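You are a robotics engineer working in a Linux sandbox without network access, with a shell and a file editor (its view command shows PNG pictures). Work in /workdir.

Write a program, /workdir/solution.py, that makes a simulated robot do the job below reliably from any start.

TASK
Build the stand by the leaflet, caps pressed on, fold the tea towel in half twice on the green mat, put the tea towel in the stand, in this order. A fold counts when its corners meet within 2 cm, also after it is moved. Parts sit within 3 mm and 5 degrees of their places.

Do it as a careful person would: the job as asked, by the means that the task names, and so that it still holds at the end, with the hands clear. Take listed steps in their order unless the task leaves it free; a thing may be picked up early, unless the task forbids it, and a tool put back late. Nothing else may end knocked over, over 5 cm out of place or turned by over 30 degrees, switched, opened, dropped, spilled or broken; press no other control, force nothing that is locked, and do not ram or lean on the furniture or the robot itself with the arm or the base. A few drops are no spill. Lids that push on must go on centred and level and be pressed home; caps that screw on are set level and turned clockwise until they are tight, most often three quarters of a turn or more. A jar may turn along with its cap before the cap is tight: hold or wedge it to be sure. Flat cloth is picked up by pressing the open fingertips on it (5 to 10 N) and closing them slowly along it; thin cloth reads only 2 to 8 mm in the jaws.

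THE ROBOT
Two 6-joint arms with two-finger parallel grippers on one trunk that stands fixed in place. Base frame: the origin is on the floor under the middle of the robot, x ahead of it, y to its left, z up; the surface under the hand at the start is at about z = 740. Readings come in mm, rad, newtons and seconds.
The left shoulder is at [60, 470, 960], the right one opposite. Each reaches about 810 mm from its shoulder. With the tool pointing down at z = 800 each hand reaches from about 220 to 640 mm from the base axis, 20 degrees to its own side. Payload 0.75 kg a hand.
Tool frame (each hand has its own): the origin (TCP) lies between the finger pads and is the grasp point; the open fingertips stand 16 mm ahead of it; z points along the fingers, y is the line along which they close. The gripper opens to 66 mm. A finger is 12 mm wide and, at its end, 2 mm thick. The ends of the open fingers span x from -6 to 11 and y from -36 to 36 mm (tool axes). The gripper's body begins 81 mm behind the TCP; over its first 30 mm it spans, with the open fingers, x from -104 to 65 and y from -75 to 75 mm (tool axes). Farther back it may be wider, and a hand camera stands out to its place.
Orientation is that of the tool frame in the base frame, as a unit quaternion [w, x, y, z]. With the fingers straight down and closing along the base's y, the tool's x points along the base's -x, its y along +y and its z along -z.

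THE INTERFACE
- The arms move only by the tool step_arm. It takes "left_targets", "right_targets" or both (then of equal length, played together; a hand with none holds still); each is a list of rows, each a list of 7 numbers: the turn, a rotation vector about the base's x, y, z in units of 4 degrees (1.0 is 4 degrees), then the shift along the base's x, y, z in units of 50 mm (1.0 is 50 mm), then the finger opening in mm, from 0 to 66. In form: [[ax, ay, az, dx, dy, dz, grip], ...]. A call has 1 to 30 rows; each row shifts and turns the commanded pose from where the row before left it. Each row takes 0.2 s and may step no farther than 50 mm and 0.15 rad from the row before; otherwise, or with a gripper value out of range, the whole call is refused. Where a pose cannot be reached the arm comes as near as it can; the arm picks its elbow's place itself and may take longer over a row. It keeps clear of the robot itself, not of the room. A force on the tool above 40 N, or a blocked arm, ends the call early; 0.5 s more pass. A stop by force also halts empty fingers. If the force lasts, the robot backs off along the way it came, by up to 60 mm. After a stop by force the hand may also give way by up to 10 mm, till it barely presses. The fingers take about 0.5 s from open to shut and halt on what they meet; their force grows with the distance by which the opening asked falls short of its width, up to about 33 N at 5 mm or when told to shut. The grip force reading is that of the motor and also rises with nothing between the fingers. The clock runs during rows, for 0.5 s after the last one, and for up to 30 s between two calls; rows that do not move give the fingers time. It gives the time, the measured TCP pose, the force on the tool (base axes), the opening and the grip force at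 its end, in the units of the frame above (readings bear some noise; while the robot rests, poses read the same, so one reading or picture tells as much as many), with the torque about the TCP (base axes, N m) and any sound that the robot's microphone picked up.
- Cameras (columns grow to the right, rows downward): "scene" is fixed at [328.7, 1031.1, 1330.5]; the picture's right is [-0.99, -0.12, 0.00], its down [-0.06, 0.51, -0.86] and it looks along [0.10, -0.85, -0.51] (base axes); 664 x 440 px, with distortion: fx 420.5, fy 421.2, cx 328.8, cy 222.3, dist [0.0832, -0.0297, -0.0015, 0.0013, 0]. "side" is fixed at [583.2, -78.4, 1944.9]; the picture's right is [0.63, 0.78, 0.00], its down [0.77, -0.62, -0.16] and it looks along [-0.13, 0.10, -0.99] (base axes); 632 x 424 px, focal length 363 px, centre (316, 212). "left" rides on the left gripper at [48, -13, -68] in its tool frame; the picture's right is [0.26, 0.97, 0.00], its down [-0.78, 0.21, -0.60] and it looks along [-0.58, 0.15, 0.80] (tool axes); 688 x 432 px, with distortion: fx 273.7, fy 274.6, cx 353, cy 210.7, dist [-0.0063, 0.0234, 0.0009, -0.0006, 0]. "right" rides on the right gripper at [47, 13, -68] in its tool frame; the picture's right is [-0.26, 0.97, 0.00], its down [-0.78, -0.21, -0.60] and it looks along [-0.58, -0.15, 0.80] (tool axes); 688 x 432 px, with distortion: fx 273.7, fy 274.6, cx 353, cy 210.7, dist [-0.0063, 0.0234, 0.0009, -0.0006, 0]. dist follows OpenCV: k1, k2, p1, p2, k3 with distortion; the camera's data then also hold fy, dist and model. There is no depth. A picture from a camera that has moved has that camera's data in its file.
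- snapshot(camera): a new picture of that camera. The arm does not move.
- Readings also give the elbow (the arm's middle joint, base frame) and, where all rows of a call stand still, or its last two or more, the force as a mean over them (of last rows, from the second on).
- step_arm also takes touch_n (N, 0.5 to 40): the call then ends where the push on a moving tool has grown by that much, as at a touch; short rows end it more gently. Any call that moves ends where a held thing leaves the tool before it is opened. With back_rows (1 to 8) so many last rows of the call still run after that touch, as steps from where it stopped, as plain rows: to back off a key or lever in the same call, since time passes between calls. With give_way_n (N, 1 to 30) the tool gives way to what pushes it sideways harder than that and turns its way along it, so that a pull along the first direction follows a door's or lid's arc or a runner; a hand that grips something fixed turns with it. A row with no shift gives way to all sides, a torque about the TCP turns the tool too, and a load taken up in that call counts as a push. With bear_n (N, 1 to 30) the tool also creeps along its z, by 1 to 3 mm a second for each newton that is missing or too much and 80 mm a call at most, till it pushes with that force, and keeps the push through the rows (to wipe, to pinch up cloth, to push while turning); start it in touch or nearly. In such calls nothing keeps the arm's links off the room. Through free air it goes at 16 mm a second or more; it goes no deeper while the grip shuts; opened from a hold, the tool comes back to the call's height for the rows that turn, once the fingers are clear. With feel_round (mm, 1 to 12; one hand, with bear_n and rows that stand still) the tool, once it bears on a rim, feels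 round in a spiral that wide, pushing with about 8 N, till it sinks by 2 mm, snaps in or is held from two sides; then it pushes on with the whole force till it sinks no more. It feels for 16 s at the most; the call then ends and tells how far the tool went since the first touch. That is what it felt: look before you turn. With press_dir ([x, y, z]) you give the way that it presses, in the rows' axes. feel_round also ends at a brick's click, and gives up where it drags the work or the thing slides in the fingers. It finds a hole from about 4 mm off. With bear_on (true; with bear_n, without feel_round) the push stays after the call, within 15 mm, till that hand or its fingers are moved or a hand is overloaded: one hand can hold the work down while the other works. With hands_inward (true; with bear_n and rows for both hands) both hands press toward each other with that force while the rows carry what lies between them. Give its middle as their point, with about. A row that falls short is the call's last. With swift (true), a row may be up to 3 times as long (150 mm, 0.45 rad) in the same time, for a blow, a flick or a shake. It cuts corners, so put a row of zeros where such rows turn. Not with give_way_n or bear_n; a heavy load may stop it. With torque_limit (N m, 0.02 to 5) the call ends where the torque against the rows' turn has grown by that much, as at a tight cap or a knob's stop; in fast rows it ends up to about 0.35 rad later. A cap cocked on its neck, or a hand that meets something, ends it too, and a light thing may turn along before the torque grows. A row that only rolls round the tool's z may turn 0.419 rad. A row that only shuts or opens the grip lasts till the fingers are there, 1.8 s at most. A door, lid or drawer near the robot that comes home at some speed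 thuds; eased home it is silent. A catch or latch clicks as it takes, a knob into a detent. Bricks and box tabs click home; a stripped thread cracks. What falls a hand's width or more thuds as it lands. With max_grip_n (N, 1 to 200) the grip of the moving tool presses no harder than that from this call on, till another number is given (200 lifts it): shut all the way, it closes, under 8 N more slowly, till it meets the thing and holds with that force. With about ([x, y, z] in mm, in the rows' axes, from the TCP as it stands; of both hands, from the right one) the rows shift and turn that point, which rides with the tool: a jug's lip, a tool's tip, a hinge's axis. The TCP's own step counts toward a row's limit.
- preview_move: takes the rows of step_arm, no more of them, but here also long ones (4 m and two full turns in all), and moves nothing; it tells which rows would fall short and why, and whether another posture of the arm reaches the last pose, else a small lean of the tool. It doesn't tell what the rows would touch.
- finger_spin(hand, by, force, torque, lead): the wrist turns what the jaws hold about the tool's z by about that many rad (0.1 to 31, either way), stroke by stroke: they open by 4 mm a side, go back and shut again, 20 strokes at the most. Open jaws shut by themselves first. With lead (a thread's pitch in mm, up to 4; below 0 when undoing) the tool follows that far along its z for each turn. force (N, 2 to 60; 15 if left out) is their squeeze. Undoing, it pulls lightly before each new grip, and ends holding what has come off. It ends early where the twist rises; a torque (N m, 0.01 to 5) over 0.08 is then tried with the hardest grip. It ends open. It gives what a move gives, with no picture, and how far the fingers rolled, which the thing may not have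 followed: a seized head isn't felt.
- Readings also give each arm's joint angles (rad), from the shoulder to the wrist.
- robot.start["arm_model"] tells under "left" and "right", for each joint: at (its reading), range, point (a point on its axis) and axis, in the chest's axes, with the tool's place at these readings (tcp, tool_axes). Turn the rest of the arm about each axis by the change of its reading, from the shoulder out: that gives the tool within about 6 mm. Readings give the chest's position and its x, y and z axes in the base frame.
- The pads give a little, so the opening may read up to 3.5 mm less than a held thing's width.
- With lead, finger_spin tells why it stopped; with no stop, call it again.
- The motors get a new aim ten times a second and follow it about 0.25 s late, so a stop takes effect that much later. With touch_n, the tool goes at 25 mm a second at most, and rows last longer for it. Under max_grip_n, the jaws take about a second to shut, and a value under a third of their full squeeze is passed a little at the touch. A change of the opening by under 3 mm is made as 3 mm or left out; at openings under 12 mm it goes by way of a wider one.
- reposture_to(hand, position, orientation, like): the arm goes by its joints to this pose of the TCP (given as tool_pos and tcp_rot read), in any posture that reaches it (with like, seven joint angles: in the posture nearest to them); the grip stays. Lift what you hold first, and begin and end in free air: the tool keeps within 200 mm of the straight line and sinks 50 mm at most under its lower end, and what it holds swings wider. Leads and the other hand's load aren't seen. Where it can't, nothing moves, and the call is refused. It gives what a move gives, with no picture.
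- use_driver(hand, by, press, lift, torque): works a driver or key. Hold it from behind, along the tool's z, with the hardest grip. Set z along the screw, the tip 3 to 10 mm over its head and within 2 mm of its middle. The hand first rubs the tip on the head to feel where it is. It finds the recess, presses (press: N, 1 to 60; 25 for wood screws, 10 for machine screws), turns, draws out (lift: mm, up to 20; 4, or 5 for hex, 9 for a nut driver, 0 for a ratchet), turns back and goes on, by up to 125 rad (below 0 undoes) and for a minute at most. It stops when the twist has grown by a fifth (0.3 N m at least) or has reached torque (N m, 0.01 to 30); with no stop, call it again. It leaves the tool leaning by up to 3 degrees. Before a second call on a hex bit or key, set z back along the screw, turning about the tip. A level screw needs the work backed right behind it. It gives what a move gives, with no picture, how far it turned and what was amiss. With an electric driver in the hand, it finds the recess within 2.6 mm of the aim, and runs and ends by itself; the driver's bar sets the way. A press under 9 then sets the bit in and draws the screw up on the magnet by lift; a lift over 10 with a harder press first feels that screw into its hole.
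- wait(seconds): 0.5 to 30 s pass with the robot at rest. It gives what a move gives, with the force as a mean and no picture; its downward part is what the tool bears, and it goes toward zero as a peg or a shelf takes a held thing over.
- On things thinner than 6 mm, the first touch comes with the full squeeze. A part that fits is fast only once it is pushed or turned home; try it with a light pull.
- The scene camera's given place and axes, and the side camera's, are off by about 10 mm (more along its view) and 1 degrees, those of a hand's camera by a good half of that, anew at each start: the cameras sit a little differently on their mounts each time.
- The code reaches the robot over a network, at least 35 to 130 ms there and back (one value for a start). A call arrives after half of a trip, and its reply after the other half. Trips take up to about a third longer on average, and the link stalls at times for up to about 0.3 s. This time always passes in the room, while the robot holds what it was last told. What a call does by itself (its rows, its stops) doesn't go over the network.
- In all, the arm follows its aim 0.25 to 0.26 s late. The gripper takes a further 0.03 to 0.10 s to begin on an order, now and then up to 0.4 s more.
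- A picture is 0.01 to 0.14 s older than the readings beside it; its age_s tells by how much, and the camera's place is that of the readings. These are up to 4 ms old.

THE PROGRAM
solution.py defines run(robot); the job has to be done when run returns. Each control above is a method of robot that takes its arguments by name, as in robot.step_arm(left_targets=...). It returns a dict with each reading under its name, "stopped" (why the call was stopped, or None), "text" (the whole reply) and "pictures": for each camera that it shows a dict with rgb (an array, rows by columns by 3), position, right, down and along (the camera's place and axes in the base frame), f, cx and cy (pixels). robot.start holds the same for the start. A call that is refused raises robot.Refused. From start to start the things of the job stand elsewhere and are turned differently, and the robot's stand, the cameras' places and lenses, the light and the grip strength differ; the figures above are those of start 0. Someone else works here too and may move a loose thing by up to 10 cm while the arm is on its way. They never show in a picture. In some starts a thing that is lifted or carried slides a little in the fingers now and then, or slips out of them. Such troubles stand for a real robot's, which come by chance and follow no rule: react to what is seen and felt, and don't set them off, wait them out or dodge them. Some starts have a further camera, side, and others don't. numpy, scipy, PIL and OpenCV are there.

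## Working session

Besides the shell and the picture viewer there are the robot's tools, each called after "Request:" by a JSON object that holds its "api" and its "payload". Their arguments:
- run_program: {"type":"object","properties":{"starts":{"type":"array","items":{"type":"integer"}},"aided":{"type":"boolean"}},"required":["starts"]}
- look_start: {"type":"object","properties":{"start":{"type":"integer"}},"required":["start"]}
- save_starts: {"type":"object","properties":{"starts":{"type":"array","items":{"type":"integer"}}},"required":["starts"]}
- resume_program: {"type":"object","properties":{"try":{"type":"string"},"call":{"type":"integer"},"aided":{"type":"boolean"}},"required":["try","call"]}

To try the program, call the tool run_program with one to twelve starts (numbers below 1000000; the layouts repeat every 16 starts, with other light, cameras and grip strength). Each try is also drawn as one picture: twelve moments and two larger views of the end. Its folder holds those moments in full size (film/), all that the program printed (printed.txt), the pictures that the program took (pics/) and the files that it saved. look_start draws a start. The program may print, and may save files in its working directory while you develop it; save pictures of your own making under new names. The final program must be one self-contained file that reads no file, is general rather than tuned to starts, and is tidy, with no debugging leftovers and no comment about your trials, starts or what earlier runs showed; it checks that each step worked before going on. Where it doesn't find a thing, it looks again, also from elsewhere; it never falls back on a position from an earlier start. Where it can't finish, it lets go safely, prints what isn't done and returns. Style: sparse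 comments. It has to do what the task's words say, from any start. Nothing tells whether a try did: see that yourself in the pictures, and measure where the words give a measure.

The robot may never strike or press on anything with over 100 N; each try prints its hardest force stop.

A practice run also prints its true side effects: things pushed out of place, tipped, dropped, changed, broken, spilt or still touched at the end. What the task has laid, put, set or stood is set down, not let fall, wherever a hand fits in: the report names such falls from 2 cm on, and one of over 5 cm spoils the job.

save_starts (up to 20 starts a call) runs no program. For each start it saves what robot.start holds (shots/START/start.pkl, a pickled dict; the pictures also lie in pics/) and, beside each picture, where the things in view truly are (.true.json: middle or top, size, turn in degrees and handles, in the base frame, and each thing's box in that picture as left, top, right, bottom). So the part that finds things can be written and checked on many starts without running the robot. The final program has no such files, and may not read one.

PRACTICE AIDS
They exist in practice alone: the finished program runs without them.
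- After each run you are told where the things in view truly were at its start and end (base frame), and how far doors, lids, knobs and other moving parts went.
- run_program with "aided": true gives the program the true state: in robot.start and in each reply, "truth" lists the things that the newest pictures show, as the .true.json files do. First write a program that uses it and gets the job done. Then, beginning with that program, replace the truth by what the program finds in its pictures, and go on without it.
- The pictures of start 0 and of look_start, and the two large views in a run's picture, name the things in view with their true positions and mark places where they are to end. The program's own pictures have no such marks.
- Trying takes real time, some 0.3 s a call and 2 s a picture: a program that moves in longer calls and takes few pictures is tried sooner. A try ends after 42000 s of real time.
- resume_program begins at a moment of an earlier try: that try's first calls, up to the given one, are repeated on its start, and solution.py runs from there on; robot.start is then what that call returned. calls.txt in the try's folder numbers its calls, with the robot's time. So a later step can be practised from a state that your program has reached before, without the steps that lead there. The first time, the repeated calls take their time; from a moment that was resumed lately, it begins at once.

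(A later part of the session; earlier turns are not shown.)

```bash
cd /workdir && cat dev/build.py && cat dev/ed.py && cat dev/e64.py
```

```text
import sys,glob,re
# usage: build.py [final] [extra files...]
args=sys.argv[1:]; final='final' in args; extra=[a for a in args if a!='final']
src=''.join(open(f).read() for f in sorted(glob.glob('/workdir/src/*.py')))
for f in extra: src+='\n\n'+open(f).read()
if final:
    src='\n'.join(l for l in src.split('\n') if not l.rstrip().endswith('#dev'))
    src=re.sub(r'\n{4,}','\n\n\n',src); src=src.replace('Rotation\n\n\nTABLE','Rotation\n\nTABLE')
compile(src,'s','exec')
open('/workdir/solution.py','w').write(src)
def sub(fn, *pairs):
    s=open(fn).read()
    for a,b in pairs:
        assert s.count(a)==1, (fn, a, s.count(a))
        s=s.replace(a,b)
    open(fn,'w').write(s)
def between(fn, a, b, new):
    s=open(fn).read(); i=s.index(a); j=len(s) if b is None else s.index(b,i+1)
    open(fn,'w').write(s[:i]+new+s[j:])
def topple(self, way):
    arm = self.right
    pose = self.measure(arm, BOARD, self.board)
    held = self.take(arm, BOARD, pose)
    self.put(arm, held, frame(pose[:3, 3] + 6 * UP, spin(self.stand[:3, 0] * rad(35 * way)) @ pose[:3, :3]), TABLE + 30, wider=40)
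    self.rest(arm)
def run(robot):
    try:
        job = Job(robot)
        steps = job.steps()
        way = {}.get(start_number())
        if way:
            def again():
                job.troubled = True
                steps[11][1]()
            job.work(steps[:11] + [('topple', lambda: topple(job, way)), (steps[11][0], again)])
            job.work(steps[12:] + [('final', lambda: (peek(job, 'final'), None)[1])])
        else:
            job.work(steps + [('final', lambda: (peek(job, 'final'), None)[1])])
        say('END', job.calls, job.clock)
    except Exception:
        say(traceback.format_exc())
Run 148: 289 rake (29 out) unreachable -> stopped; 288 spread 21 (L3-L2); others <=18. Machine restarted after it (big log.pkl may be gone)
```

```bash
cd /workdir && cat src/a_geom.py src/b_arm.py
```

```text
"""Builds the tea towel stand, folds the towel twice and lays it in the stand.

Lengths are in mm. Poses are 4 x 4 matrices in the base frame.
"""
import contextlib
import copy
import functools
import itertools
import re

import cv2
import numpy as np
from scipy.optimize import least_squares
from scipy.spatial.transform import Rotation

import pickle, time, traceback  #dev
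LOG = open('log.txt', 'w') if __name__ != 'sol' else None  #dev
KEPT = []  #dev
def say(*a):  #dev
    with np.printoptions(precision=2, suppress=True, linewidth=250):  #dev
        print(*[round(x, 2) if isinstance(x, float) else x for x in a], file=LOG, flush=True)  #dev
def packed(rgb):  #dev
    return cv2.imencode('.jpg', np.ascontiguousarray(rgb[..., ::-1]), [cv2.IMWRITE_JPEG_QUALITY, 95, cv2.IMWRITE_JPEG_SAMPLING_FACTOR, 0x111111])[1]  #dev
def keep(*a):  #dev
    if LOG:  #dev
        with open('log.pkl', 'ab') as f:  #dev
            pickle.dump(a, f)  #dev

TABLE = 740.0
UP = np.array([0.0, 0.0, 1.0])
rad, deg, norm = np.radians, np.degrees, np.linalg.norm


class Trouble(Exception):
    """A step that did not work."""


# ---------------------------------------------------------------- geometry

def rx(a):
    c, s = np.cos(a), np.sin(a)
    return np.array([[1, 0, 0], [0, c, -s], [0, s, c]])


def ry(a):
    c, s = np.cos(a), np.sin(a)
    return np.array([[c, 0, s], [0, 1, 0], [-s, 0, c]])


def rz(a):
    c, s = np.cos(a), np.sin(a)
    return np.array([[c, -s, 0], [s, c, 0], [0, 0, 1]])


def spin(vector):
    return cv2.Rodrigues(np.asarray(vector, float))[0]


def turn_of(matrix):
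    return Rotation.from_matrix(matrix[:3, :3]).as_rotvec()


def frame(position=(0, 0, 0), axes=np.eye(3)):
    pose = np.eye(4)
    pose[:3, :3], pose[:3, 3] = axes, position
    return pose


def inverse(pose):
    return frame(-pose[:3, :3].T @ pose[:3, 3], pose[:3, :3].T)


def apply(pose, points):
    return np.asarray(points, float) @ pose[:3, :3].T + pose[:3, 3]


def shifted(pose, by):
    return frame(pose[:3, 3] + by, pose[:3, :3])


def raised(pose, by):
    return shifted(pose, by * UP)


def blend(a, b, share):
    axes = spin(share * turn_of(b @ inverse(a))) @ a[:3, :3]
    return frame(a[:3, 3] + share * (b[:3, 3] - a[:3, 3]), axes)


def unit(vector):
    return vector / max(norm(vector), 1e-9)


def wrap(angle, period=2 * np.pi):
    return (angle + period / 2) % period - period / 2


def bearing(vector):
    return np.arctan2(vector[1], vector[0])


def toward(angle):
    return np.array([np.cos(angle), np.sin(angle), 0.0])


def at_height(point, z):
    return np.array([point[0], point[1], z])


def tool_pose(position, heading, pitch=0.0, roll=0.0):
    """Fingers down; the hand camera looks along heading, and pitch leans the fingers that way."""
    return frame(position, rz(heading) @ rx(roll) @ ry(np.pi - pitch))


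def heading_of(pose):
    return bearing(pose[:3, 1]) - np.pi / 2


# ---------------------------------------------------------------- arms

UPPER_ARM, FOREARM, HAND = np.array([59.6, 0.0, 300.0]), 300.0, 199.8
TIP = 16.0
OPEN = 66.0
SIDEWAYS = [0, 3, 5]
JOINT_LOW = np.array([-2.0, -1.6, 0.45, -2.6, 0.15, -2.9])
JOINT_HIGH = np.array([2.0, 1.17, 2.95, 2.6, 2.1, 2.9])
FRICTION, LOAD_FRICTION = rad([0.33, 0.1, 0.38, 0.15, 0.1, 0.2]), rad([0, 0.08, 0, 0, 0, 0])
SAG = rad([0.0, 0.13, 0.085, 0.0, 0.0, 0.0])
GIVE = rad([0.25, 0.25, 0.25, 0.8, 0.6, 0.8])


class Arm:
    """Kinematics, calibration and friction state of one arm."""

    def __init__(self, name, start):
        self.name = name
        self.side = 1 if name == 'left' else -1
        self.shoulder = np.array(start['arm_model'][name]['point'][1]) + start['chest position']
        self.errors = np.zeros(16)
        self.tint = np.ones(3, np.float32)
        self.grip, self.taken = OPEN, None
        self.update(start)
        self.aim, self.steps = self.read.copy(), 0
        self.slack = np.zeros(6)
        self.goal = self.pose
        self.mount = inverse(self.fk(self.read)) @ camera_pose(start['pictures'][name])

    def update(self, reply):
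        w, x, y, z = reply[self.name + '_tcp_rot']
        axes = Rotation.from_quat([x, y, z, w]).as_matrix()
        self.read = self.ik(frame(reply[self.name + '_tool_pos'], axes))
        self.opening = reply[self.name + '_grip_width']
        self.force = np.array(reply[self.name + '_contact_force'])

    def fk(self, q):
        upper = rz(q[0]) @ ry(q[1])
        fore = upper @ ry(q[2])
        axes = fore @ rz(q[3]) @ ry(q[4]) @ rz(q[5])
        return frame(self.shoulder + upper @ UPPER_ARM + FOREARM * fore[:, 2] + HAND * axes[:, 2], axes)

    def ik(self, pose):
        wrist = pose[:3, 3] - HAND * pose[:3, 2] - self.shoulder
        upper, crook = norm(UPPER_ARM), np.arctan2(UPPER_ARM[0], UPPER_ARM[2])
        bend = np.arccos(np.clip((wrist @ wrist - upper ** 2 - FOREARM ** 2) / (2 * upper * FOREARM), -1, 1))
        waist = bearing(wrist)
        lift = (np.arctan2(norm(wrist[:2]), wrist[2]) - crook
                - np.arctan2(FOREARM * np.sin(bend), upper + FOREARM * np.cos(bend)))
        rest = (rz(waist) @ ry(lift + bend + crook)).T @ pose[:3, :3]
        return np.array([waist, lift, bend + crook, bearing(rest[:, 2]),
                         np.arccos(np.clip(rest[2, 2], -1, 1)), np.arctan2(rest[2, 1], -rest[2, 0])])

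    def margin(self, pose):
        """How far the nearest joint is from its limit at this pose; below zero it is out of reach."""
        q = self.ik(pose)
        return min((q - JOINT_LOW).min(), (JOINT_HIGH - q).min())

    @staticmethod
    def load(q):
        """Rough gravity torque on each joint, N m."""
        fore = ry(q[1] + q[2])
        hand = fore @ rz(q[3]) @ ry(q[4])
        lever = np.cross(hand[:, 2], -0.7 * UP)
        elbow = lever[1] + 4.1 * fore[0, 2]
        shoulder = elbow + 0.024 * (ry(q[1]) @ UPPER_ARM)[0]
        return np.array([0.0, shoulder, elbow, lever @ fore[:, 2], lever @ hand[:, 1], 0.0])

    def offsets(self, q, errors=None):
        errors = self.errors if errors is None else errors
        flex = np.r_[0, errors[12:16], 0] * (self.load(q) - [0, 8, 4, 0, 0, 0])
        return rad(errors[:6] + flex)

    def true_camera(self, q, errors=None):
        errors = self.errors if errors is None else errors
        mount = frame(self.mount[:3, 3] + errors[6:9], spin(rad(errors[9:12])) @ self.mount[:3, :3])
        return self.fk(q + self.offsets(q, errors)) @ mount

    @property
    def pose(self):
        return self.fk(self.read + self.offsets(self.read))

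    def reading_for(self, pose):
        q = self.ik(pose)
        return q - self.offsets(q)

    def lag(self, q, slack):
        """How far the joints rest from their aim after moving in the directions slack (-1 to 1)."""
        load = self.load(q)
        return SAG * load - slack * (FRICTION + LOAD_FRICTION * np.abs(load))

    def torques(self, q, force):
        """The joint torques, in N m, with which the fingertips exert a force."""
        tip = apply(self.fk(q), TIP * UP)
        return np.array([(apply(self.fk(q + 1e-3 * joint), TIP * UP) - tip) @ force for joint in np.eye(6)])

    def natural_heading(self, point):
        return bearing(point - self.shoulder)


def camera_pose(picture):
    axes = np.array([picture['right'], picture['down'], picture['along']], float).T
    return frame(picture['position'], Rotation.from_matrix(axes).as_matrix())


class Rig:
    """Moves the arms to true poses and takes pictures."""

    def __init__(self, robot):
        self.robot = robot
        self.left, self.right = Arm('left', robot.start), Arm('right', robot.start)
        self.arms = (self.left, self.right)
        self.snaps = 0
        self.clock = 0.0  #dev
        self.calls = 0  #dev
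        self.truth = robot.start.get('truth')  #dev

    def note(self, reply):
        for arm in self.arms:
            arm.update(reply)
        self.snaps += bool(re.search(r'heard:.*snap', reply['text']))
        self.clock = reply['clock']  #dev
        self.calls += 1  #dev
        self.reply = reply  #dev
        for line in reply['text'].split('\n'):  #dev
            if 'sound' in line.lower() or 'heard' in line.lower(): say('   SOUND', self.calls, line)  #dev
        return reply

    def aim_at(self, arm, q):
        """Gives the arm an absolute aim: steps let its aim drift, and after a stop it is not known."""
        aim = arm.fk(q)
        x, y, z, w = Rotation.from_matrix(aim[:3, :3]).as_quat()
        with contextlib.suppress(self.robot.Refused):
            self.note(self.robot.reposture_to(hand=arm.name, position=aim[:3, 3].tolist(), orientation=[w, x, y, z]))
            arm.aim, arm.steps = q, 0

    def resync(self, arm, pose):
        q = arm.reading_for(pose)
        arm.goal, arm.slack = pose, np.clip((q - arm.read) / rad(0.3), -1, 1)
        self.aim_at(arm, q - arm.lag(q, arm.slack))

    def send(self, aims, grips=None, **options):
        """Plays joint aims, {arm: [q, ...]}, ramping to any new grips; returns why it was stopped, if it was."""
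        count, first = len(next(iter(aims.values()))), 0
        widths = {arm: np.linspace(arm.grip, (grips or {}).get(arm, arm.grip), count + 1)[1:] for arm in aims}
        while first < count:
            rows, part = {}, slice(first, first + 30)
            for arm, path in aims.items():
                poses = [arm.fk(q) for q in [arm.aim] + path[part]]
                rows[arm.name + '_targets'] = [
                    [*(deg(turn_of(b @ inverse(a))) / 4).tolist(), *((b - a)[:3, 3] / 50).tolist(), float(width)]
                    for a, b, width in zip(poses, poses[1:], widths[arm][part])]
                arm.aim, arm.grip, arm.steps = path[part][-1], widths[arm][part][-1], arm.steps + 1
            reply = self.note(self.robot.step_arm(**rows, **options))
            keep('step', self.calls, [(a.name, a.aim.copy(), a.read.copy(), a.force, np.array(reply[a.name + '_moment']), reply.get(a.name + '_mean force'), a.slack.copy()) for a in aims])  #dev
            stopped = reply['stopped'] or ('out of reach' if 'out of reach' in reply['text'] else None)
            if stopped: say('   STOP', stopped, [l for l in reply['text'].split('\n') if 'reach' in l])  #dev
            slip = re.search(r'row (\d+).*left the tool', stopped or '')
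            for arm in aims if stopped else ():
                arm.aim, arm.steps = arm.read, np.inf
            if slip and grips:
                # Cloth that shifts between moving jaws counts as lost.
                first += int(slip[1])
                for arm in aims:
                    arm.grip = widths[arm][first - 1]
                    self.aim_at(arm, aims[arm][first - 1])
            elif stopped:
                for arm in aims:
                    self.resync(arm, arm.pose)
                return stopped
            else:
                first += 30
        return None

    @staticmethod
    def eased(paths, speed):
        """The places on the paths, counted in poses, of rows that ease in and out."""
        spans = np.max([[max(norm((b - a)[:3, 3]), 270 * norm(turn_of(b @ inverse(a))), 1e-3)
                         for a, b in zip(path, path[1:])] for path in paths], axis=0)
        marks, steps = np.r_[0, np.cumsum(spans)], []
        while sum(steps) < marks[-1]:
            steps.insert(0, min(0.2 * speed, 6.0 * 2 ** min(len(steps), 4)))
        if len(steps) > 3:
            steps = [steps[0] / 2] + steps
        return np.interp(np.cumsum(steps) / sum(steps) * marks[-1], marks, np.arange(len(marks)))

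    def follow(self, paths, speed=180.0, pressing=False, push=None, **options):
        """Moves along {arm: [pose, ...]} together, at no speed a row to each pose.

        push is {arm: the force to exert, one for all poses or one for each}.
        """
        paths = {arm: [arm.goal] + path for arm, path in paths.items()}
        count = len(next(iter(paths.values())))
        places = self.eased(paths.values(), speed) if speed else range(1, count)
        aims, slacks = {}, {}
        for arm, path in paths.items():
            aims[arm] = []
            last, slack = arm.reading_for(path[0]), arm.slack
            for place in places:
                k = min(int(place), count - 2)
                pose = blend(path[k], path[k + 1], place - k)
                q = arm.reading_for(pose)
                if arm.margin(pose) < min(-0.06, arm.margin(path[0]) - 0.01) or abs(q[5] - last[5]) > 1:
                    raise Trouble(f'the {arm.name} arm cannot reach {pose[:3, 3].round()}')
                torque = arm.torques(q, np.resize(push[arm], (count - 1, 3))[min(int(np.ceil(place)), count - 1) - 1]) if push else np.zeros(6)
                slack = np.clip(slack + (q - last) / rad(0.1), -1, 1)
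                slack[1:3] = np.where(np.abs(torque) > 0.3, np.sign(torque), slack)[1:3]
                if pressing:
                    slack[1] = max(slack[1], 0.3)
                last = q
                aims[arm].append(q + GIVE * torque - arm.lag(q, slack))
            slacks[arm] = slack
        aims = self.within_limits(aims)
        for arm, path in paths.items():
            arm.goal, arm.slack = path[-1], slacks[arm]
        return self.send(aims, **options)

    @staticmethod
    def within_limits(aims):
        """Splits the rows that would step too far."""
        out = {arm: [] for arm in aims}
        for row in zip(*aims.values()):
            lasts = [out[arm][-1] if out[arm] else arm.aim for arm in aims]
            pairs = [(arm.fk(a), arm.fk(b)) for arm, a, b in zip(aims, lasts, row)]
            parts = int(max(max(norm((b - a)[:3, 3]) / 47, norm(turn_of(b @ inverse(a))) / 0.143) for a, b in pairs)) + 1
            for arm, a, b in zip(aims, lasts, row):
                out[arm] += [a + (b - a) * (k + 1) / parts for k in range(parts)]
        return out

    def move(self, arm, *poses, speed=180.0):
        """A free move; a wide turn of the wrist goes the way that its joint allows."""
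        if arm.steps > 10 and arm.goal[2, 3] > TABLE + 120:
            self.aim_at(arm, arm.aim)
        path = [arm.goal]
        for pose in poses:
            start, roll = path[-1], (arm.ik(path[-1])[5], arm.ik(pose)[5])
            if abs(roll[1] - roll[0]) > 1.5:
                for share in (0.25, 0.5, 0.75):
                    fingers = unit(start[:3, 2] + share * (pose[:3, 2] - start[:3, 2]))
                    axes = spin(np.cross(start[:3, 2], fingers)) @ start[:3, :3]
                    q = arm.ik(frame(blend(start, pose, share)[:3, 3], axes))
                    path.append(arm.fk(np.r_[q[:5], roll[0] + share * (roll[1] - roll[0])]))
            path.append(pose)
        self.move_together({arm: path[1:]}, speed)

    def move_together(self, paths, speed=180.0, **options):
        stopped = self.follow(paths, speed, **options)
        if stopped:
            raise Trouble(f'a move was stopped: {stopped}')

    def settle(self, *arms, within=1.0, tries=5):
        """Works off what friction left of the way to the goal."""
        for _ in range(tries):
            aims = {}
            for arm in arms:
                miss = arm.goal @ inverse(arm.pose)
                if max(norm((arm.goal - arm.pose)[:3, 3]), 130 * norm(turn_of(miss))) < within:
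                    continue
                q = arm.reading_for(arm.goal)
                due = np.abs(q - arm.read) > within * rad([0.055, 0.055, 0.08, 0.15, 0.15, 0.2])
                way = np.sign(q - arm.read)
                onward = due & (way * arm.slack > 0.99)
                arm.slack = np.where(due, way, arm.slack)
                aim = np.where(onward, arm.aim + q - arm.read, np.where(due, q - arm.lag(q, 0.85 * arm.slack), arm.aim))
                aims[arm] = [(arm.aim + aim) / 2, aim]
            if not aims or self.send(aims):
                break
            say('      settle', *[np.r_[(a.goal - a.pose)[:3, 3], deg(turn_of(a.goal @ inverse(a.pose)))] for a in aims])  #dev

    def home_in(self, arm, pose, within=0.35, tries=14):
        """Comes down onto pose again and again, each time with only the joints that are still off."""
        want = arm.reading_for(pose)
        out, radius = toward(want[0]), norm((pose[:3, 3] - arm.shoulder)[:2])
        away = rad([0.6, -1.2, -1.3, 0.8, 2.5, 1.0])
        lag, back = arm.lag(want, -np.sign(away)), arm.lag(want, np.sign(away))
        moving, count, still = np.ones(6, bool), np.zeros(6), arm.aim
        for attempt in range(tries):
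            rows = [want + away - back] * 2 + [want + share * away - lag for share in (0.5, 0.15, 0)]
            if self.send({arm: [np.where(moving, row, still) for row in rows]}):
                raise Trouble('the hand was stopped above the stand')
            count += moving
            lag += moving * (arm.read - arm.aim - lag) / np.minimum(count, 3)
            still = arm.aim.copy()
            still[SIDEWAYS] = (arm.read - (lag + back) / 2)[SIDEWAYS]
            miss, turn = apply(pose, TIP * UP) - apply(arm.pose, TIP * UP), turn_of(pose @ inverse(arm.pose))[2]
            allowed = within * (1 + 0.08 * attempt)
            swing = miss @ np.cross(UP, out)
            moving[0] = abs(swing) > allowed
            moving[[1, 2, 4]] = abs(miss @ out) > 1.3 * allowed or abs(miss[2]) > 2
            want[0] = arm.read[0] + moving[0] * swing / radius
            twist = turn - (want[0] - arm.read[0])
            moving[3], moving[5] = False, 130 * abs(twist) > allowed
            want[5] = arm.read[5] - twist
            say('      home', np.array([miss @ out, swing, miss[2], deg(turn)]), moving.astype(int))  #dev
            if not moving.any():
                break
        arm.goal, arm.slack = arm.pose, -np.sign(away)
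        arm.slack[SIDEWAYS] = 0
        return still - arm.read

    def jaws(self, arm, opening, rows=1, **options):
        arm.grip = opening
        self.send({arm: [arm.aim] * rows}, **options)
        return arm.opening

    def shoot(self, arm, tag=''):
        reply = self.robot.snapshot(camera=arm.name)
        picture = reply['pictures'][arm.name]
        self.truth = reply.get('truth')  #dev
        shot = Shot(picture, arm)
        say('   shot', self.calls + 1, arm.name, tag, 't', self.clock, arm.pose[:3, 3])  #dev
        self.calls += 1  #dev
        keep('shot', self.calls, tag, arm.name, {**picture, 'rgb': packed(picture['rgb']), 'tint': arm.tint}, arm.errors.copy(), arm.mount, arm.opening, self.truth)  #dev
        return shot
```

```bash
cd /workdir && cat src/f_hand.py src/i_run.py dev/devtools.py
```

```text
# ---------------------------------------------------------------- looking, taking and setting down

CAMERA_TURN = rad(14.5)
CLEAR = TABLE + 145


def leaned(arm, pose, pivot=None, margin=0.1):
    """The pose, leaned away from the shoulder about pivot just enough to be in reach."""
    pivot = pose[:3, 3] if pivot is None else pivot
    axis = toward(arm.natural_heading(pivot) - np.pi / 2)
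    for angle in rad(np.arange(0, 60, 2.0)):
        option = frame(pivot, spin(axis * angle)) @ shifted(pose, -pivot)
        if arm.margin(option) > margin or arm.ik(option)[4] < JOINT_LOW[4] + margin:
            return option
    return pose


def view_pose(arm, target, heading, distance, slant=9.0, tilt=0.0):
    """The camera faces heading and sees target slant degrees below its picture's top, tilt degrees off the vertical."""
    pose = tool_pose(target, heading - arm.side * CAMERA_TURN)
    sight = rz(heading) @ ry(np.pi - rad(slant)) @ UP
    pose = shifted(pose, -distance * sight - pose[:3, :3] @ arm.mount[:3, 3])
    pose = frame(target, spin(toward(heading - np.pi / 2) * rad(tilt - slant))) @ shifted(pose, -target)
    return leaned(arm, pose, target, 0.15)


def tip_pose(point, heading, pitch=0.0):
    """The tool with the lowest corner of its fingertips at point."""
    pose = tool_pose(point, heading, pitch)
    return shifted(pose, -pose[:3, :3] @ [8 * np.tanh(pitch * 8), 0, TIP])


def least_pitch(arm, point, heading, margin=0.12, most=40):
    for pitch in rad(np.arange(0, most + 1, 2.5)):
        if arm.margin(tip_pose(point, heading, pitch)) > margin:
            break
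    return pitch


def handy(arm, point, heading):
    """heading or its opposite, whichever suits the wrist; it is biased toward the middle of the table."""
    best = arm.natural_heading(point) - 0.25 * arm.side
    return best + wrap(heading - best, np.pi)


class Hands(Rig):
    """Moves that serve every kind of part."""

    def travel(self, arm, *poses, height=CLEAR, opening=None):
        """Goes to the first pose over the given height, and on through the others."""
        start, end = arm.goal, poses[0]
        over = [leaned(arm, raised(pose, height - pose[2, 3]), margin=0.0) for pose in (start, end) if pose[2, 3] < height - 1]
        if opening is not None and start[2, 3] < height - 1:
            self.move(arm, over.pop(0))
        arm.grip = arm.grip if opening is None else opening
        self.move(arm, *over, *poses)

    def rest(self, arm):
        self.travel(arm, tool_pose(arm.shoulder + [280, 0, 20], 0))

    def look(self, arm, target, heading, distance, slant=9.0, tilt=9.0, tag=''):
        self.travel(arm, view_pose(arm, target, heading, distance, slant, tilt), opening=OPEN if arm.grip else None)
        return self.shoot(arm, tag)

    def grasp(self, arm, pose, opening):
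        """Comes down along the fingers and shuts them; returns the width held."""
        back = -pose[:3, 2]
        self.travel(arm, shifted(pose, 45 * back), shifted(pose, 22 * back), opening=opening)
        self.settle(arm, within=2.5, tries=2)
        self.lower(arm, pose)
        arm.taken = pose
        return self.jaws(arm, 0)

    def lower(self, arm, pose):
        """Comes down to pose, the last of the way by the readings."""
        self.move(arm, raised(pose, 5), speed=50)
        for _ in range(2):
            left = arm.pose[2, 3] - pose[2, 3]
            if left > 1.2:
                self.sink(arm, [raised(arm.goal, -min(left - 0.3, 7))], arm.aim - arm.reading_for(arm.goal), 4.0)

    def let_go(self, arm, by=14.0):
        width = min(arm.opening + by, OPEN)
        if self.jaws(arm, width) < width - 4:
            self.jaws(arm, width, 3)
        arm.taken = None
        self.move(arm, leaned(arm, shifted(arm.goal, -30 * arm.goal[:3, 2]), margin=0.0), speed=100)

    def shove(self, arm, point, by):
        """Presses the open fingertips on a flat thing and slides it."""
        pose = leaned(arm, tip_pose(point, handy(arm, point, bearing(by))), point)
        self.travel(arm, raised(pose, 60), raised(pose, 20), opening=OPEN)
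        self.move(arm, pose, speed=30)
        self.move_together({arm: [pose] * 3}, speed=0, push={arm: -6 * UP})
        self.move_together({arm: [shifted(pose, by)]}, speed=40, push={arm: -6 * UP})
        self.move(arm, raised(arm.pose, 60), speed=80)

    def free_hands(self):
        """Puts back what the hands hold and takes them out of the way."""
        for arm in sorted(self.arms, key=lambda arm: arm.taken is not None):
            if arm.taken is not None and self.jaws(arm, 0) > 4:
                self.travel(arm, raised(arm.taken, 20))
                self.lower(arm, arm.taken)
            elif arm.grip < 1 < arm.opening:
                self.lay_down(arm)
            if arm.grip < 1:
                self.let_go(arm)
            self.rest(arm)

    def lay_down(self, arm):
        """Lowers held cloth until the fingertips are at the table or touch something, and opens wide."""
        with contextlib.suppress(Trouble):
            self.follow({arm: [leaned(arm, raised(arm.goal, TABLE + TIP + 10 - arm.goal[2, 3]))]}, 40, touch_n=12)
        self.let_go(arm, OPEN)

    def sink(self, arm, poses, bias, step):
        """Goes through poses in short rows, with the offset of the aim that home_in has found."""
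        rows = []
        for a, b in zip([arm.goal] + poses, poses):
            count = int(norm((b - a)[:3, 3]) / step) + 1
            rows += [arm.reading_for(blend(a, b, (k + 1) / count)) + bias for k in range(count)]
        arm.goal = poses[-1]
        return self.send({arm: rows + rows[-1:]})

    def press(self, arm, forces, floor):
        """Pushes straight down with each force in turn, until the tool is down to floor or something snaps in."""
        bias, snaps = arm.aim - arm.reading_for(arm.goal), self.snaps
        for force in forces:
            arm.goal = frame(at_height(arm.goal[:3, 3], arm.pose[2, 3]), arm.goal[:3, :3])
            if arm.goal[2, 3] < floor or self.snaps > snaps:
                break
            q = arm.reading_for(arm.goal)
            aim = q + bias + GIVE * arm.torques(q, -force * UP)
            stopped = self.send({arm: [(arm.aim + aim) / 2, aim, aim]})
            say('   press', force, (arm.pose - arm.goal)[:3, 3], deg(turn_of(arm.pose @ inverse(arm.goal))), arm.force)  #dev
            if stopped:
                break


# ---------------------------------------------------------------- the whole job

class Job(Folder):
    def steps(self):
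        steps = [('calibrating the hands', self.prepare), ('clearing the base', self.clear_base), ('making room', self.make_room)]
        steps += [(f'part {count + 1} of the stand', functools.partial(self.add, count)) for count in range(len(LEAFLET))]
        steps += [(f'cap {count + 1}', functools.partial(self.add_cap, count)) for count in range(len(CAP_SEATS))]
        return steps + [('the first fold', self.fold_lengthwise), ('the second fold', self.fold_across),
                        ('smoothing the hem', self.smooth), ('matching the corners', self.match_corners),
                        ('putting the towel in the stand', self.stow), ('tidying it there', self.match_again)]

    def make_room(self):
        self.square_towel(22)
        self.free_hands()

    def attempt(self, step):
        """Runs a step; returns what went wrong, if anything did."""
        try:
            step()
        except (Trouble, self.robot.Refused) as trouble:
            say('TROUBLE', self.calls, trouble, '|', *[f.name for f in traceback.extract_tb(trouble.__traceback__)[1:]]); peek(self, 'trouble')  #dev
            return trouble
        return None

    def work(self, steps):
        for done, (name, step) in enumerate(steps):
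            for self.troubled in [False] + 7 * [True]:
                trouble = self.attempt(step)
                if trouble is None:
                    break
                self.slats, self.caps = [], []
                self.attempt(self.free_hands)
            else:
                print(f'Stopped at {name}: {trouble}. Not done: {", ".join(name for name, _ in steps[done:])}.')
                return
            checkpoint(self, name)  #dev


def run(robot):
    job = Job(robot)
    job.work(job.steps())
def watch(rig, arm, target, heading, distance, tilt):
    rig.travel(arm, view_pose(arm, target, heading, distance, 10, tilt), opening=66)
    rig.watcher = arm.name

def peek(rig, tag, cams=('scene',)):
    cams = ([rig.watcher] if getattr(rig, 'watcher', None) else []) + list(cams)
    for c in cams:
        r = rig.robot.snapshot(camera=c); rig.calls += 1
        keep('peek', tag, c, packed(r['pictures'][c]['rgb']))
    rig.truth = r.get('truth')
    for t in rig.truth or []:
        if t['name'] == 'tea towel':
            c = np.array(t['own_corners'])
            f = lambda v: str(np.round(v).astype(int).tolist()).replace(' ', '')
            say('PEEK', rig.calls, tag, f(c), 'gaps', f(c[3] - c[0]), f(c[2] - c[1]), *(['second', f(c[0] - c[1]), f(c[3] - c[2]), 'worst', round(max(norm(a - b) for a in c for b in c))] if norm(c[0] - c[1]) < 100 else []))
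            return np.array(t['own_corners'])

def run_number():
    import os
    return int(os.path.basename(os.getcwd()).split('_')[0])

def start_number():
    import os
    return int(os.path.basename(os.getcwd()).split('start')[1].split('_')[0])

def checkpoint(job, tag):
    state = {k: v for k, v in vars(job).items() if k not in ('robot', 'reply', 'left', 'right', 'arms', 'built', 'slats', 'truth')}
    state.update(built=len(job.built), left=vars(job.left), right=vars(job.right))
    pickle.dump(state, open(f'state_{job.calls}.pkl', 'wb')); say('CHECKPOINT', tag, job.calls, 't', job.clock)

def restored(cls, robot, run, call):
    class R:
        start = pickle.load(open(f'/workdir/shots/{start_number() % 16}/start.pkl', 'rb'))
    job = cls(R); job.robot = robot
    state = pickle.load(open(f'/workdir/runs/{run:03d}_start{start_number()}/state_{call}.pkl', 'rb'))
    for arm in job.arms: vars(arm).update(state.pop(arm.name))
    vars(job).update(state); job.built = LEAFLET[:job.built]
    return job
```

```bash
cd /workdir && sed -n 1,300p src/g_build.py
```

```text
# ---------------------------------------------------------------- building the stand

MIDDLE, ROOMY = np.array([[430.0, 0.0, CLOTH], [390.0, -30.0, CLOTH + 2]])
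ACROSS = rz(np.pi / 2)
LEAFLET = [(LONG, frame([0, -DOWEL_Y, 0])), (LONG, frame([0, DOWEL_Y, 0])),
           (SHORT, frame([DOWEL_X, 0, 11], ACROSS)), (SHORT, frame([-DOWEL_X, 0, 11], ACROSS)),
           (LONG, frame([0, -DOWEL_Y, 22])), (LONG, frame([0, DOWEL_Y, 22])),
           (SHORT, frame([DOWEL_X, 0, 33], ACROSS)), (SHORT, frame([-DOWEL_X, 0, 33], ACROSS)),
           (BOARD, frame([DOWEL_X, 0, 44], ACROSS))]
CAP_SEATS = np.array([[-DOWEL_X, y, SLATS_TOP + CAP_HEIGHT / 2] for y in (-DOWEL_Y, DOWEL_Y)])
CARRY = {'left': TABLE + 50, 'right': BASE + WOOD_TOP + 22}
LEFT_VIEWS = ((300, 420, 5), (410, 330, 5), (520, 430, 5), (640, 350, 12), (750, 400, 25))
RIGHT_VIEWS = ((330, -430, 5), (500, -380, 5))
LEFT_SIDE, RIGHT_SIDE, BOTH_SIDES = ((200, 60), (900, 780)), ((180, -780), (820, -100)), ((180, -780), (900, 780))
FLAT_VIEWS, FALLEN_VIEWS = ((190, 9, 9), (250, 9, 20), (330, 22, 15)), ((260, 24, 5), (330, 24, 15))
TIPPED_VIEWS = (230, 9, 35), (260, 9, 28), (200, 9, 8), (230, 9, -20)
PECKS = np.array([[0, 0, 0], [0, 0, 0], [0, 2, 0], [0, -2, 0], [-2, 0, 0], [2, 0, 0]])


def spine(bar, pose):
    return apply(pose, np.linspace(*bar.holes, 40)[2:-2])


def side_lean(arm, pose):
    """How far the hand has to lean across a slat at pose to reach it."""
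    grip = leaned(arm, tool_pose(pose[:3, 3] + TIP * UP, bearing(pose[:, 0])), pose[:3, 3], margin=0.03)
    return np.arcsin(abs(grip[2, 1]))


def holds_on_edge(arm):
    return arm.opening < (SLAT_HEIGHT + SLAT_WIDTH) / 2 - 1


class Builder(Hands):
    """Puts the stand together. The left hand passes the parts to the right one by laying them on the mat."""

    def __init__(self, robot):
        super().__init__(robot)
        self.mat = self.swap = self.stand = self.board = None
        self.slats, self.caps, self.refuted, self.built, self.capped = [], [], [], [], []
        self.troubled, self.misses = False, 0

    def prepare(self):
        shots = []
        for arm in self.arms:
            self.resync(arm, tool_pose(arm.shoulder + [260, 0, 40], 0))
        for arm in self.arms:
            for pose in calibration_poses(arm, MIDDLE):
                self.move(arm, pose)
                shots.append(self.shoot(arm, 'cal'))
            self.rest(arm)
        if calibrate(self.arms, shots, MIDDLE) > 1:
            raise Trouble('the hand cameras could not be calibrated')
        self.mat = find_mat(shots)
        self.swap = np.array([self.mat[0, 3] - 154, 0.3 * self.mat[1, 3], TABLE])

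    def survey(self, arm, views):
        return [self.look(arm, np.array([x, y, TRAY]), 0, 370, 10, tilt, 'survey') for x, y, tilt in views]

    def survey_parts(self):
        """Finds the loose slats and caps; after a trouble they may lie anywhere."""
        shots, region = self.survey(self.left, LEFT_VIEWS), BOTH_SIDES if self.troubled else LEFT_SIDE
        for arm, views in zip(self.arms, ((), RIGHT_VIEWS)) if self.troubled else ():
            shots += self.survey(arm, [(x, arm.side * 130, 8) for x in (570, 400, 230)] + list(views))
            self.rest(arm)
        fitted = [apply(spot, points) for bar, spot in self.built for points in bar.shape.corners]
        shots = [shot.without(fitted + [seat + points for seat in CAP_SEATS for points in CAP], self.stand) for shot in shots]
        self.slats, self.caps = find_slats(shots, *region), find_caps(shots, *region)
        say('SLATS', *['%s(%d,%d,%d)%.2f' % (bar.name[0], *pose[:3, 3], merit) for bar, pose, merit in self.slats], np.array(self.caps).ravel())  #dev
        return shots

    def tipped_slat(self, bar, shots):
        """A slat of that kind that lies on its edge, as (arm, bar, pose), if too few lie flat and there is one."""
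        flat = [slat for slat in self.slats if slat[2] > max(0.7, 0.8 * self.slats[0][2])]
        if sum(part[0] is bar for part in flat + self.built) < 4:
            guesses = distinct(flat + [guess for shot in shots for guess in tipped_guesses(shot, TIPPED[bar])])
            guesses = [pose for kind, pose, _ in guesses if kind.tipped]
            for guess in sorted(guesses, key=lambda pose: sum(lies_along(bar, pose, other, 14) for other in self.refuted))[:5]:
                arm = self.nearer_arm(guess[:3, 3])
                try:
                    return arm, TIPPED[bar], self.measure(arm, TIPPED[bar], guess)
                except Trouble:
                    self.refuted.append(guess)
                    self.rest(arm)
        return None

    def nearer_arm(self, spot):
        return self.left if spot[1] > -20 else self.right

    def survey_stand(self):
        shots = self.survey(self.right, RIGHT_VIEWS)
        pose, reds = find_stand(shots, self.mat, self.blocks(), *RIGHT_SIDE)
        if reds < 0.3:
            raise Trouble('the base of the stand was not found')
        self.stand = pose
        return shots

    def blocks(self):
        return [np.sort(apply(spot, block), axis=0) for bar, spot in self.built for block in bar.shape.blocks]

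    def stand_shape(self):
        """Only the base and its dowels tell the exact pose; the parts on it have play."""
        return stand_shape(screens=self.blocks() + [(seat - 11, seat + 11) for seat in self.capped])

    def measure_stand(self, bar=None, held=None):
        """Brings the stand's pose up to date from two close views."""
        for surveyed in (False, True):
            ahead = bearing(self.stand[:, 0])
            shots = [self.look(self.right, apply(self.stand, spot), ahead + turn, 270, 12, tilt, 'stand')
                     for spot, turn, tilt in (([-100, 60, 0], -0.2, 16), ([100, -60, 0], 1.5, 18))]
            if bar:
                shots = [shot.without(bar.shape.corners, shot.tool @ held) for shot in shots]
            shape = self.stand_shape()
            guesses = [search(form, self.stand, shots, np.array([6, 6, 0, 0, 0, 2])) for form in (shape, stand_shape(self.blocks()))]
            fits = [fit(shape, guess, shots, np.array([3, 3, 1, 0.1, 0.1, 1])) for guess in [self.stand] + guesses]
            pose, support = max(fits, key=lambda option: option[1])
            say('STAND', pose[:3, 3], float(deg(bearing(pose[:, 0]))), support, 'moved', (inverse(self.stand) @ pose)[:3, 3], deg(turn_of(inverse(self.stand) @ pose)))  #dev
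            keep('stand', self.calls, pose, len(self.built))  #dev
            if support > (0.45 if surveyed or norm((pose - self.stand)[:2, 3]) < 3 else 0.6):
                self.stand = pose
                return shots
            self.survey_stand()
        raise Trouble('the stand was not found')

    def check_stand(self, bar, held):
        """One more look at the stand, with the hand turned as it is for a long slat."""
        shot = self.look(self.right, apply(self.stand, [-100, 60, 0]), bearing(self.stand[:, 0]) - 0.2, 230, 12, 16, 'check')
        shot = shot.without(bar.shape.corners, shot.tool @ held)
        pose, support = fit(self.stand_shape(), self.stand, [shot], np.array([1, 1, 0.1, 0.05, 0.05, 0.3]))
        say('   check', support, (inverse(self.stand) @ pose)[:3, 3])  #dev
        if support < 0.5 or norm((pose - self.stand)[:2, 3]) > 2:
            self.measure_stand(bar, held)
        elif bar is LONG:
            self.stand = pose

    def measure(self, arm, bar, guess):
        """The pose of the bar that lies nearest to guess."""
        for _ in range(3):
            centre, shots, pose, merit = apply(guess, [0, 0, SLAT_HEIGHT]), [], guess, 0
            for view in FALLEN_VIEWS if bar is FALLEN else TIPPED_VIEWS if bar.tipped else FLAT_VIEWS:
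                shots.append(self.look(arm, centre, handy(arm, centre, bearing(guess[:, 1])), *view, tag='bar'))
                if bar in (BOARD, FALLEN):
                    found = [find_board(shots[-1], bar, guess)]
                elif bar.tipped:
                    found = [find_tipped(shots[-1], bar, guess)]
                else:
                    found = [slat[1:] for slat in find_slats(shots, centre[:2] - 220, centre[:2] + 220) if slat[0] is bar]
                found = [option for option in found if norm(option[0][:2, 3] - centre[:2]) < 130]
                nearest = min(found or [(guess, 0)], key=lambda option: norm(option[0][:2, 3] - centre[:2]))
                pose, merit = nearest if nearest[1] > merit else (pose, merit)
                say('BAR', bar.name, pose[:3, 3], float(deg(bearing(pose[:, 0]))), float(merit), len(found))  #dev
                if merit > (0.55 if bar is BOARD else 0.7):
                    break
            if merit < 0.45:
                break
            if norm(pose[:2, 3] - centre[:2]) < 20:
                return pose
            guess = pose
        raise Trouble(f'a {bar.name} is not where it was')

    def take(self, arm, bar, pose):
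        """Grips a bar in its middle; returns its pose in the hand."""
        tips = apply(pose, [0, 0, SIGN_GRIP if bar is BOARD else 3.5])
        grip = tool_pose(tips + TIP * UP, handy(arm, tips, bearing(pose[:, 0])))
        grip = leaned(arm, grip, tips, margin=0.03)
        grip = raised(grip, 6 * np.abs(grip[2, :2]).sum())
        width = self.grasp(arm, grip, 22 if bar is BOARD else 38 if bar.tipped else 32)
        say('TAKE', arm.name, bar.name, width, (inverse(arm.pose) @ pose)[:3, 3], deg(np.arcsin(grip[2, :2])))  #dev
        if not (4.5 < width < 9.5 if bar is BOARD else 7.5 < width < 19.5):
            self.let_go(arm)
            raise Trouble(f'the {arm.name} hand missed a {bar.name}')
        return squared(inverse(arm.pose) @ pose)

    def put(self, arm, held, pose, height, *by_way_of, wider=14.0):
        """Sets the held thing down at pose, carrying it at the given height."""
        tool = pose @ inverse(held)
        self.travel(arm, *by_way_of, raised(tool, height - pose[2, 3]), raised(tool, 20), height=height + (tool - pose)[2, 3])
        self.lower(arm, tool)
        self.let_go(arm, wider)

    def lay_on_swap(self, arm, held):
        """A tipped slat is set down where the hand has room to lean, so far that it settles on its face."""
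        pose = frame(ROOMY if holds_on_edge(arm) else self.swap, rz(np.sign(held[0, 0]) * arm.side * np.pi / 2))
        place = frame(ROOMY + [12, 0, 7], ry(-rad(46)) @ pose[:3, :3]) if holds_on_edge(arm) else pose
        clear_of_leaflet = shifted(arm.goal, [min(self.mat[0, 3] + 20 - arm.goal[0, 3], 0), 0, CARRY[arm.name] + held[2, 3] - arm.goal[2, 3]])
        self.put(arm, held, place, CARRY[arm.name], *[clear_of_leaflet] * (arm is self.left))
        return pose

    def park_board(self, lift):
        """Eases the price board up by lift and takes it out between the dowels to a bare spot of the table."""
        if self.board is not None:
            self.stand_board_up()
        arm, shots = self.right, self.survey_stand()
        pose = self.measure(arm, BOARD, self.stand @ frame(axes=ACROSS) if self.board is None else self.board)
        footprint = [[x, y, 0] for x in range(-120, 121, 10) for y in (-20, 0, 20)]
        spots = [raised(self.stand @ frame([x, y, 0]), TABLE - BASE) for x, y in ((0, -190), (40, -190), (80, -190), (0, -170))]
        spot = max(spots, key=lambda spot: min(share_of(WOOD, apply(spot, footprint), shots), 0.95))
        held = self.take(arm, BOARD, pose)
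        spot = spot if held[0, 0] < 0 else spot @ HALF_TURN
        between = np.abs(apply(inverse(self.stand) @ pose, BOARD.holes)[:, 0]).max() < 70
        height = BASE + 12 if between else CARRY[arm.name]
        gate = at_height(spots[0][:3, 3], height + held[2, 3])
        try:
            self.move(arm, raised(arm.goal, lift), speed=8)
            self.put(arm, held, spot, height, *(frame(gate, tool[:3, :3]) for tool in (arm.goal, spot @ inverse(held))))
        finally:
            level = BASE if apply(inverse(self.stand), arm.goal[:3, 3])[1] > -113 else TABLE
            self.board = frame(at_height(arm.goal[:3, 3], level), rz(bearing((arm.goal @ held)[:, 0])))
        self.measure_stand()

    def stand_board_up(self):
        """If the price board has fallen, the right hand holds it up by its edges for the left one to take by its faces."""
        left, right = self.arms
        try:
            pose = self.measure(right, FALLEN, self.board)
        except Trouble:
            return
        gap = -113 - apply(inverse(self.stand) @ pose, [45, 21, 0])[1] - SIGN_TOP / 2
        if -20 < gap < 25:
            self.shove(right, at_height(apply(pose, [0, 15, 0]), TABLE + 9), (gap - 45) * self.stand[:3, 1])
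            pose = self.measure(right, FALLEN, shifted(pose, (gap - 40) * self.stand[:3, 1]))
        tips = at_height(apply(pose, [45, 21, 0]), self.board[2, 3] + 1.5)
        if not 47 < self.grasp(right, leaned(right, tip_pose(tips, handy(right, tips, bearing(pose[:, 0]))), tips), OPEN) < 56:
            self.let_go(right)
            raise Trouble('the right hand missed the fallen price board')
        aloft, grip = frame(ROOMY + 160 * UP, rz(-0.4) @ rx(np.pi / 4)), tip_pose(SIGN_GRIP * UP, np.pi)
        tool = aloft @ frame([0, -SLAT_HEIGHT / 2, SLAT_WIDTH / 2], rz(np.pi) @ rx(np.pi / 2)) @ grip
        self.travel(right, aloft @ inverse(pose) @ right.pose)
        self.travel(left, shifted(tool, -90 * tool[:3, 2]), opening=40)
        self.move(left, tool, speed=50)
        self.settle(left, right, within=1.5)
        self.shoot(left, 'handover'); peek(self, 'handover')  #dev
        if not 4.5 < self.jaws(left, 0) < 11:
            self.let_go(left, OPEN)
            raise Trouble('the left hand missed the price board')
        say('HANDOVER', left.opening, right.opening, left.force, right.force)  #dev
        self.let_go(right)
        self.rest(right)
        self.board = frame(self.swap, ACROSS)
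        self.put(left, inverse(grip), self.board, CARRY['left'])
        self.rest(left)
        self.board = self.measure(right, BOARD, self.board)

    def bring_near(self, arm, bar, pose):
        """Rakes a slat toward the robot with the shut fingers until it can be gripped, as far as the table is bare."""
        centre, heading = pose[:3, 3], arm.natural_heading(pose[:3, 3])
        ahead = toward(heading + wrap(bearing(pose[:, 1]) - heading, np.pi))
        shot, by = self.look(arm, centre - 125 * ahead, heading, 260, 4, 4, 'lane'), -20 * ahead
        while norm(by) < 120 and side_lean(arm, shifted(pose, by)) > rad(11):
            lane = apply(shifted(pose, by - 24 * ahead - SLAT_HEIGHT * UP), np.linspace(*bar.holes * [1.1, 1, 1], 40))
            if share_of(WOOD, lane, [shot]) < 0.93:
                break
            by -= 5 * ahead
        points = np.linspace(centre + 29 * ahead, centre + 18 * ahead + by, 4) + 3 * UP
        hook = [tip_pose(point, heading, least_pitch(arm, point, heading, 0.08, 45)) for point in points]
        self.travel(arm, raised(hook[0], 45), raised(hook[0], 18), opening=0)
        self.settle(arm, within=2)
        self.move_together({arm: hook[:1]}, speed=30, push={arm: -2 * UP})
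        say('DRAG', centre, by, apply(arm.pose, TIP * UP) - apply(arm.goal, TIP * UP), arm.force); self.shoot(arm, 'rake')  #dev
        self.move_together({arm: hook[1:]}, speed=40, push={arm: -2 * UP})
        self.move(arm, raised(shifted(hook[-1], 6 * ahead), 50), speed=100)
        self.jaws(arm, OPEN)
        return shifted(pose, by)

    def pass_slat(self, bar):
        """Lays a slat of that kind where the right hand takes it: a tipped or stray one first, else the nearest."""
        if not any(slat[0] is bar for slat in self.slats):
            shots = self.survey_parts()
            tipped = self.troubled and self.tipped_slat(bar, shots)
            if tipped:
                return self.hand_over(*tipped)
        ranks = {k: (merit < 0.75, pose[1, 3] > 130, norm(pose[:2, 3] - self.left.shoulder[:2]))
                 for k, (kind, pose, merit) in enumerate(self.slats) if kind is bar}
        if not ranks:
            raise Trouble(f'no {bar.name} was found')
        pose = self.slats.pop(min(ranks, key=ranks.get))[1]
        if norm(pose[:2, 3] - self.swap[:2]) < 30:
            return pose
        arm = self.nearer_arm(pose[:3, 3])
        pose = self.measure(arm, bar, pose)
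        for _ in range(3):
            if side_lean(arm, pose) < rad(17):
                break
            pose = self.measure(arm, bar, self.bring_near(arm, bar, pose))
        return self.hand_over(arm, bar, pose)

    def hand_over(self, arm, bar, pose):
        pose = self.lay_on_swap(arm, self.take(arm, bar, pose))
        self.rest(arm)
        return pose

    def take_to_mount(self, bar, guess):
        """The right hand takes a bar; returns its exact pose in the hand and a picture of it there."""
        arm = self.right
        pose = self.measure(arm, bar, guess)
        if pose[:3, 0] @ guess[:3, 0] < 0:
            pose = pose @ HALF_TURN
        held = self.take(arm, bar, pose)
```

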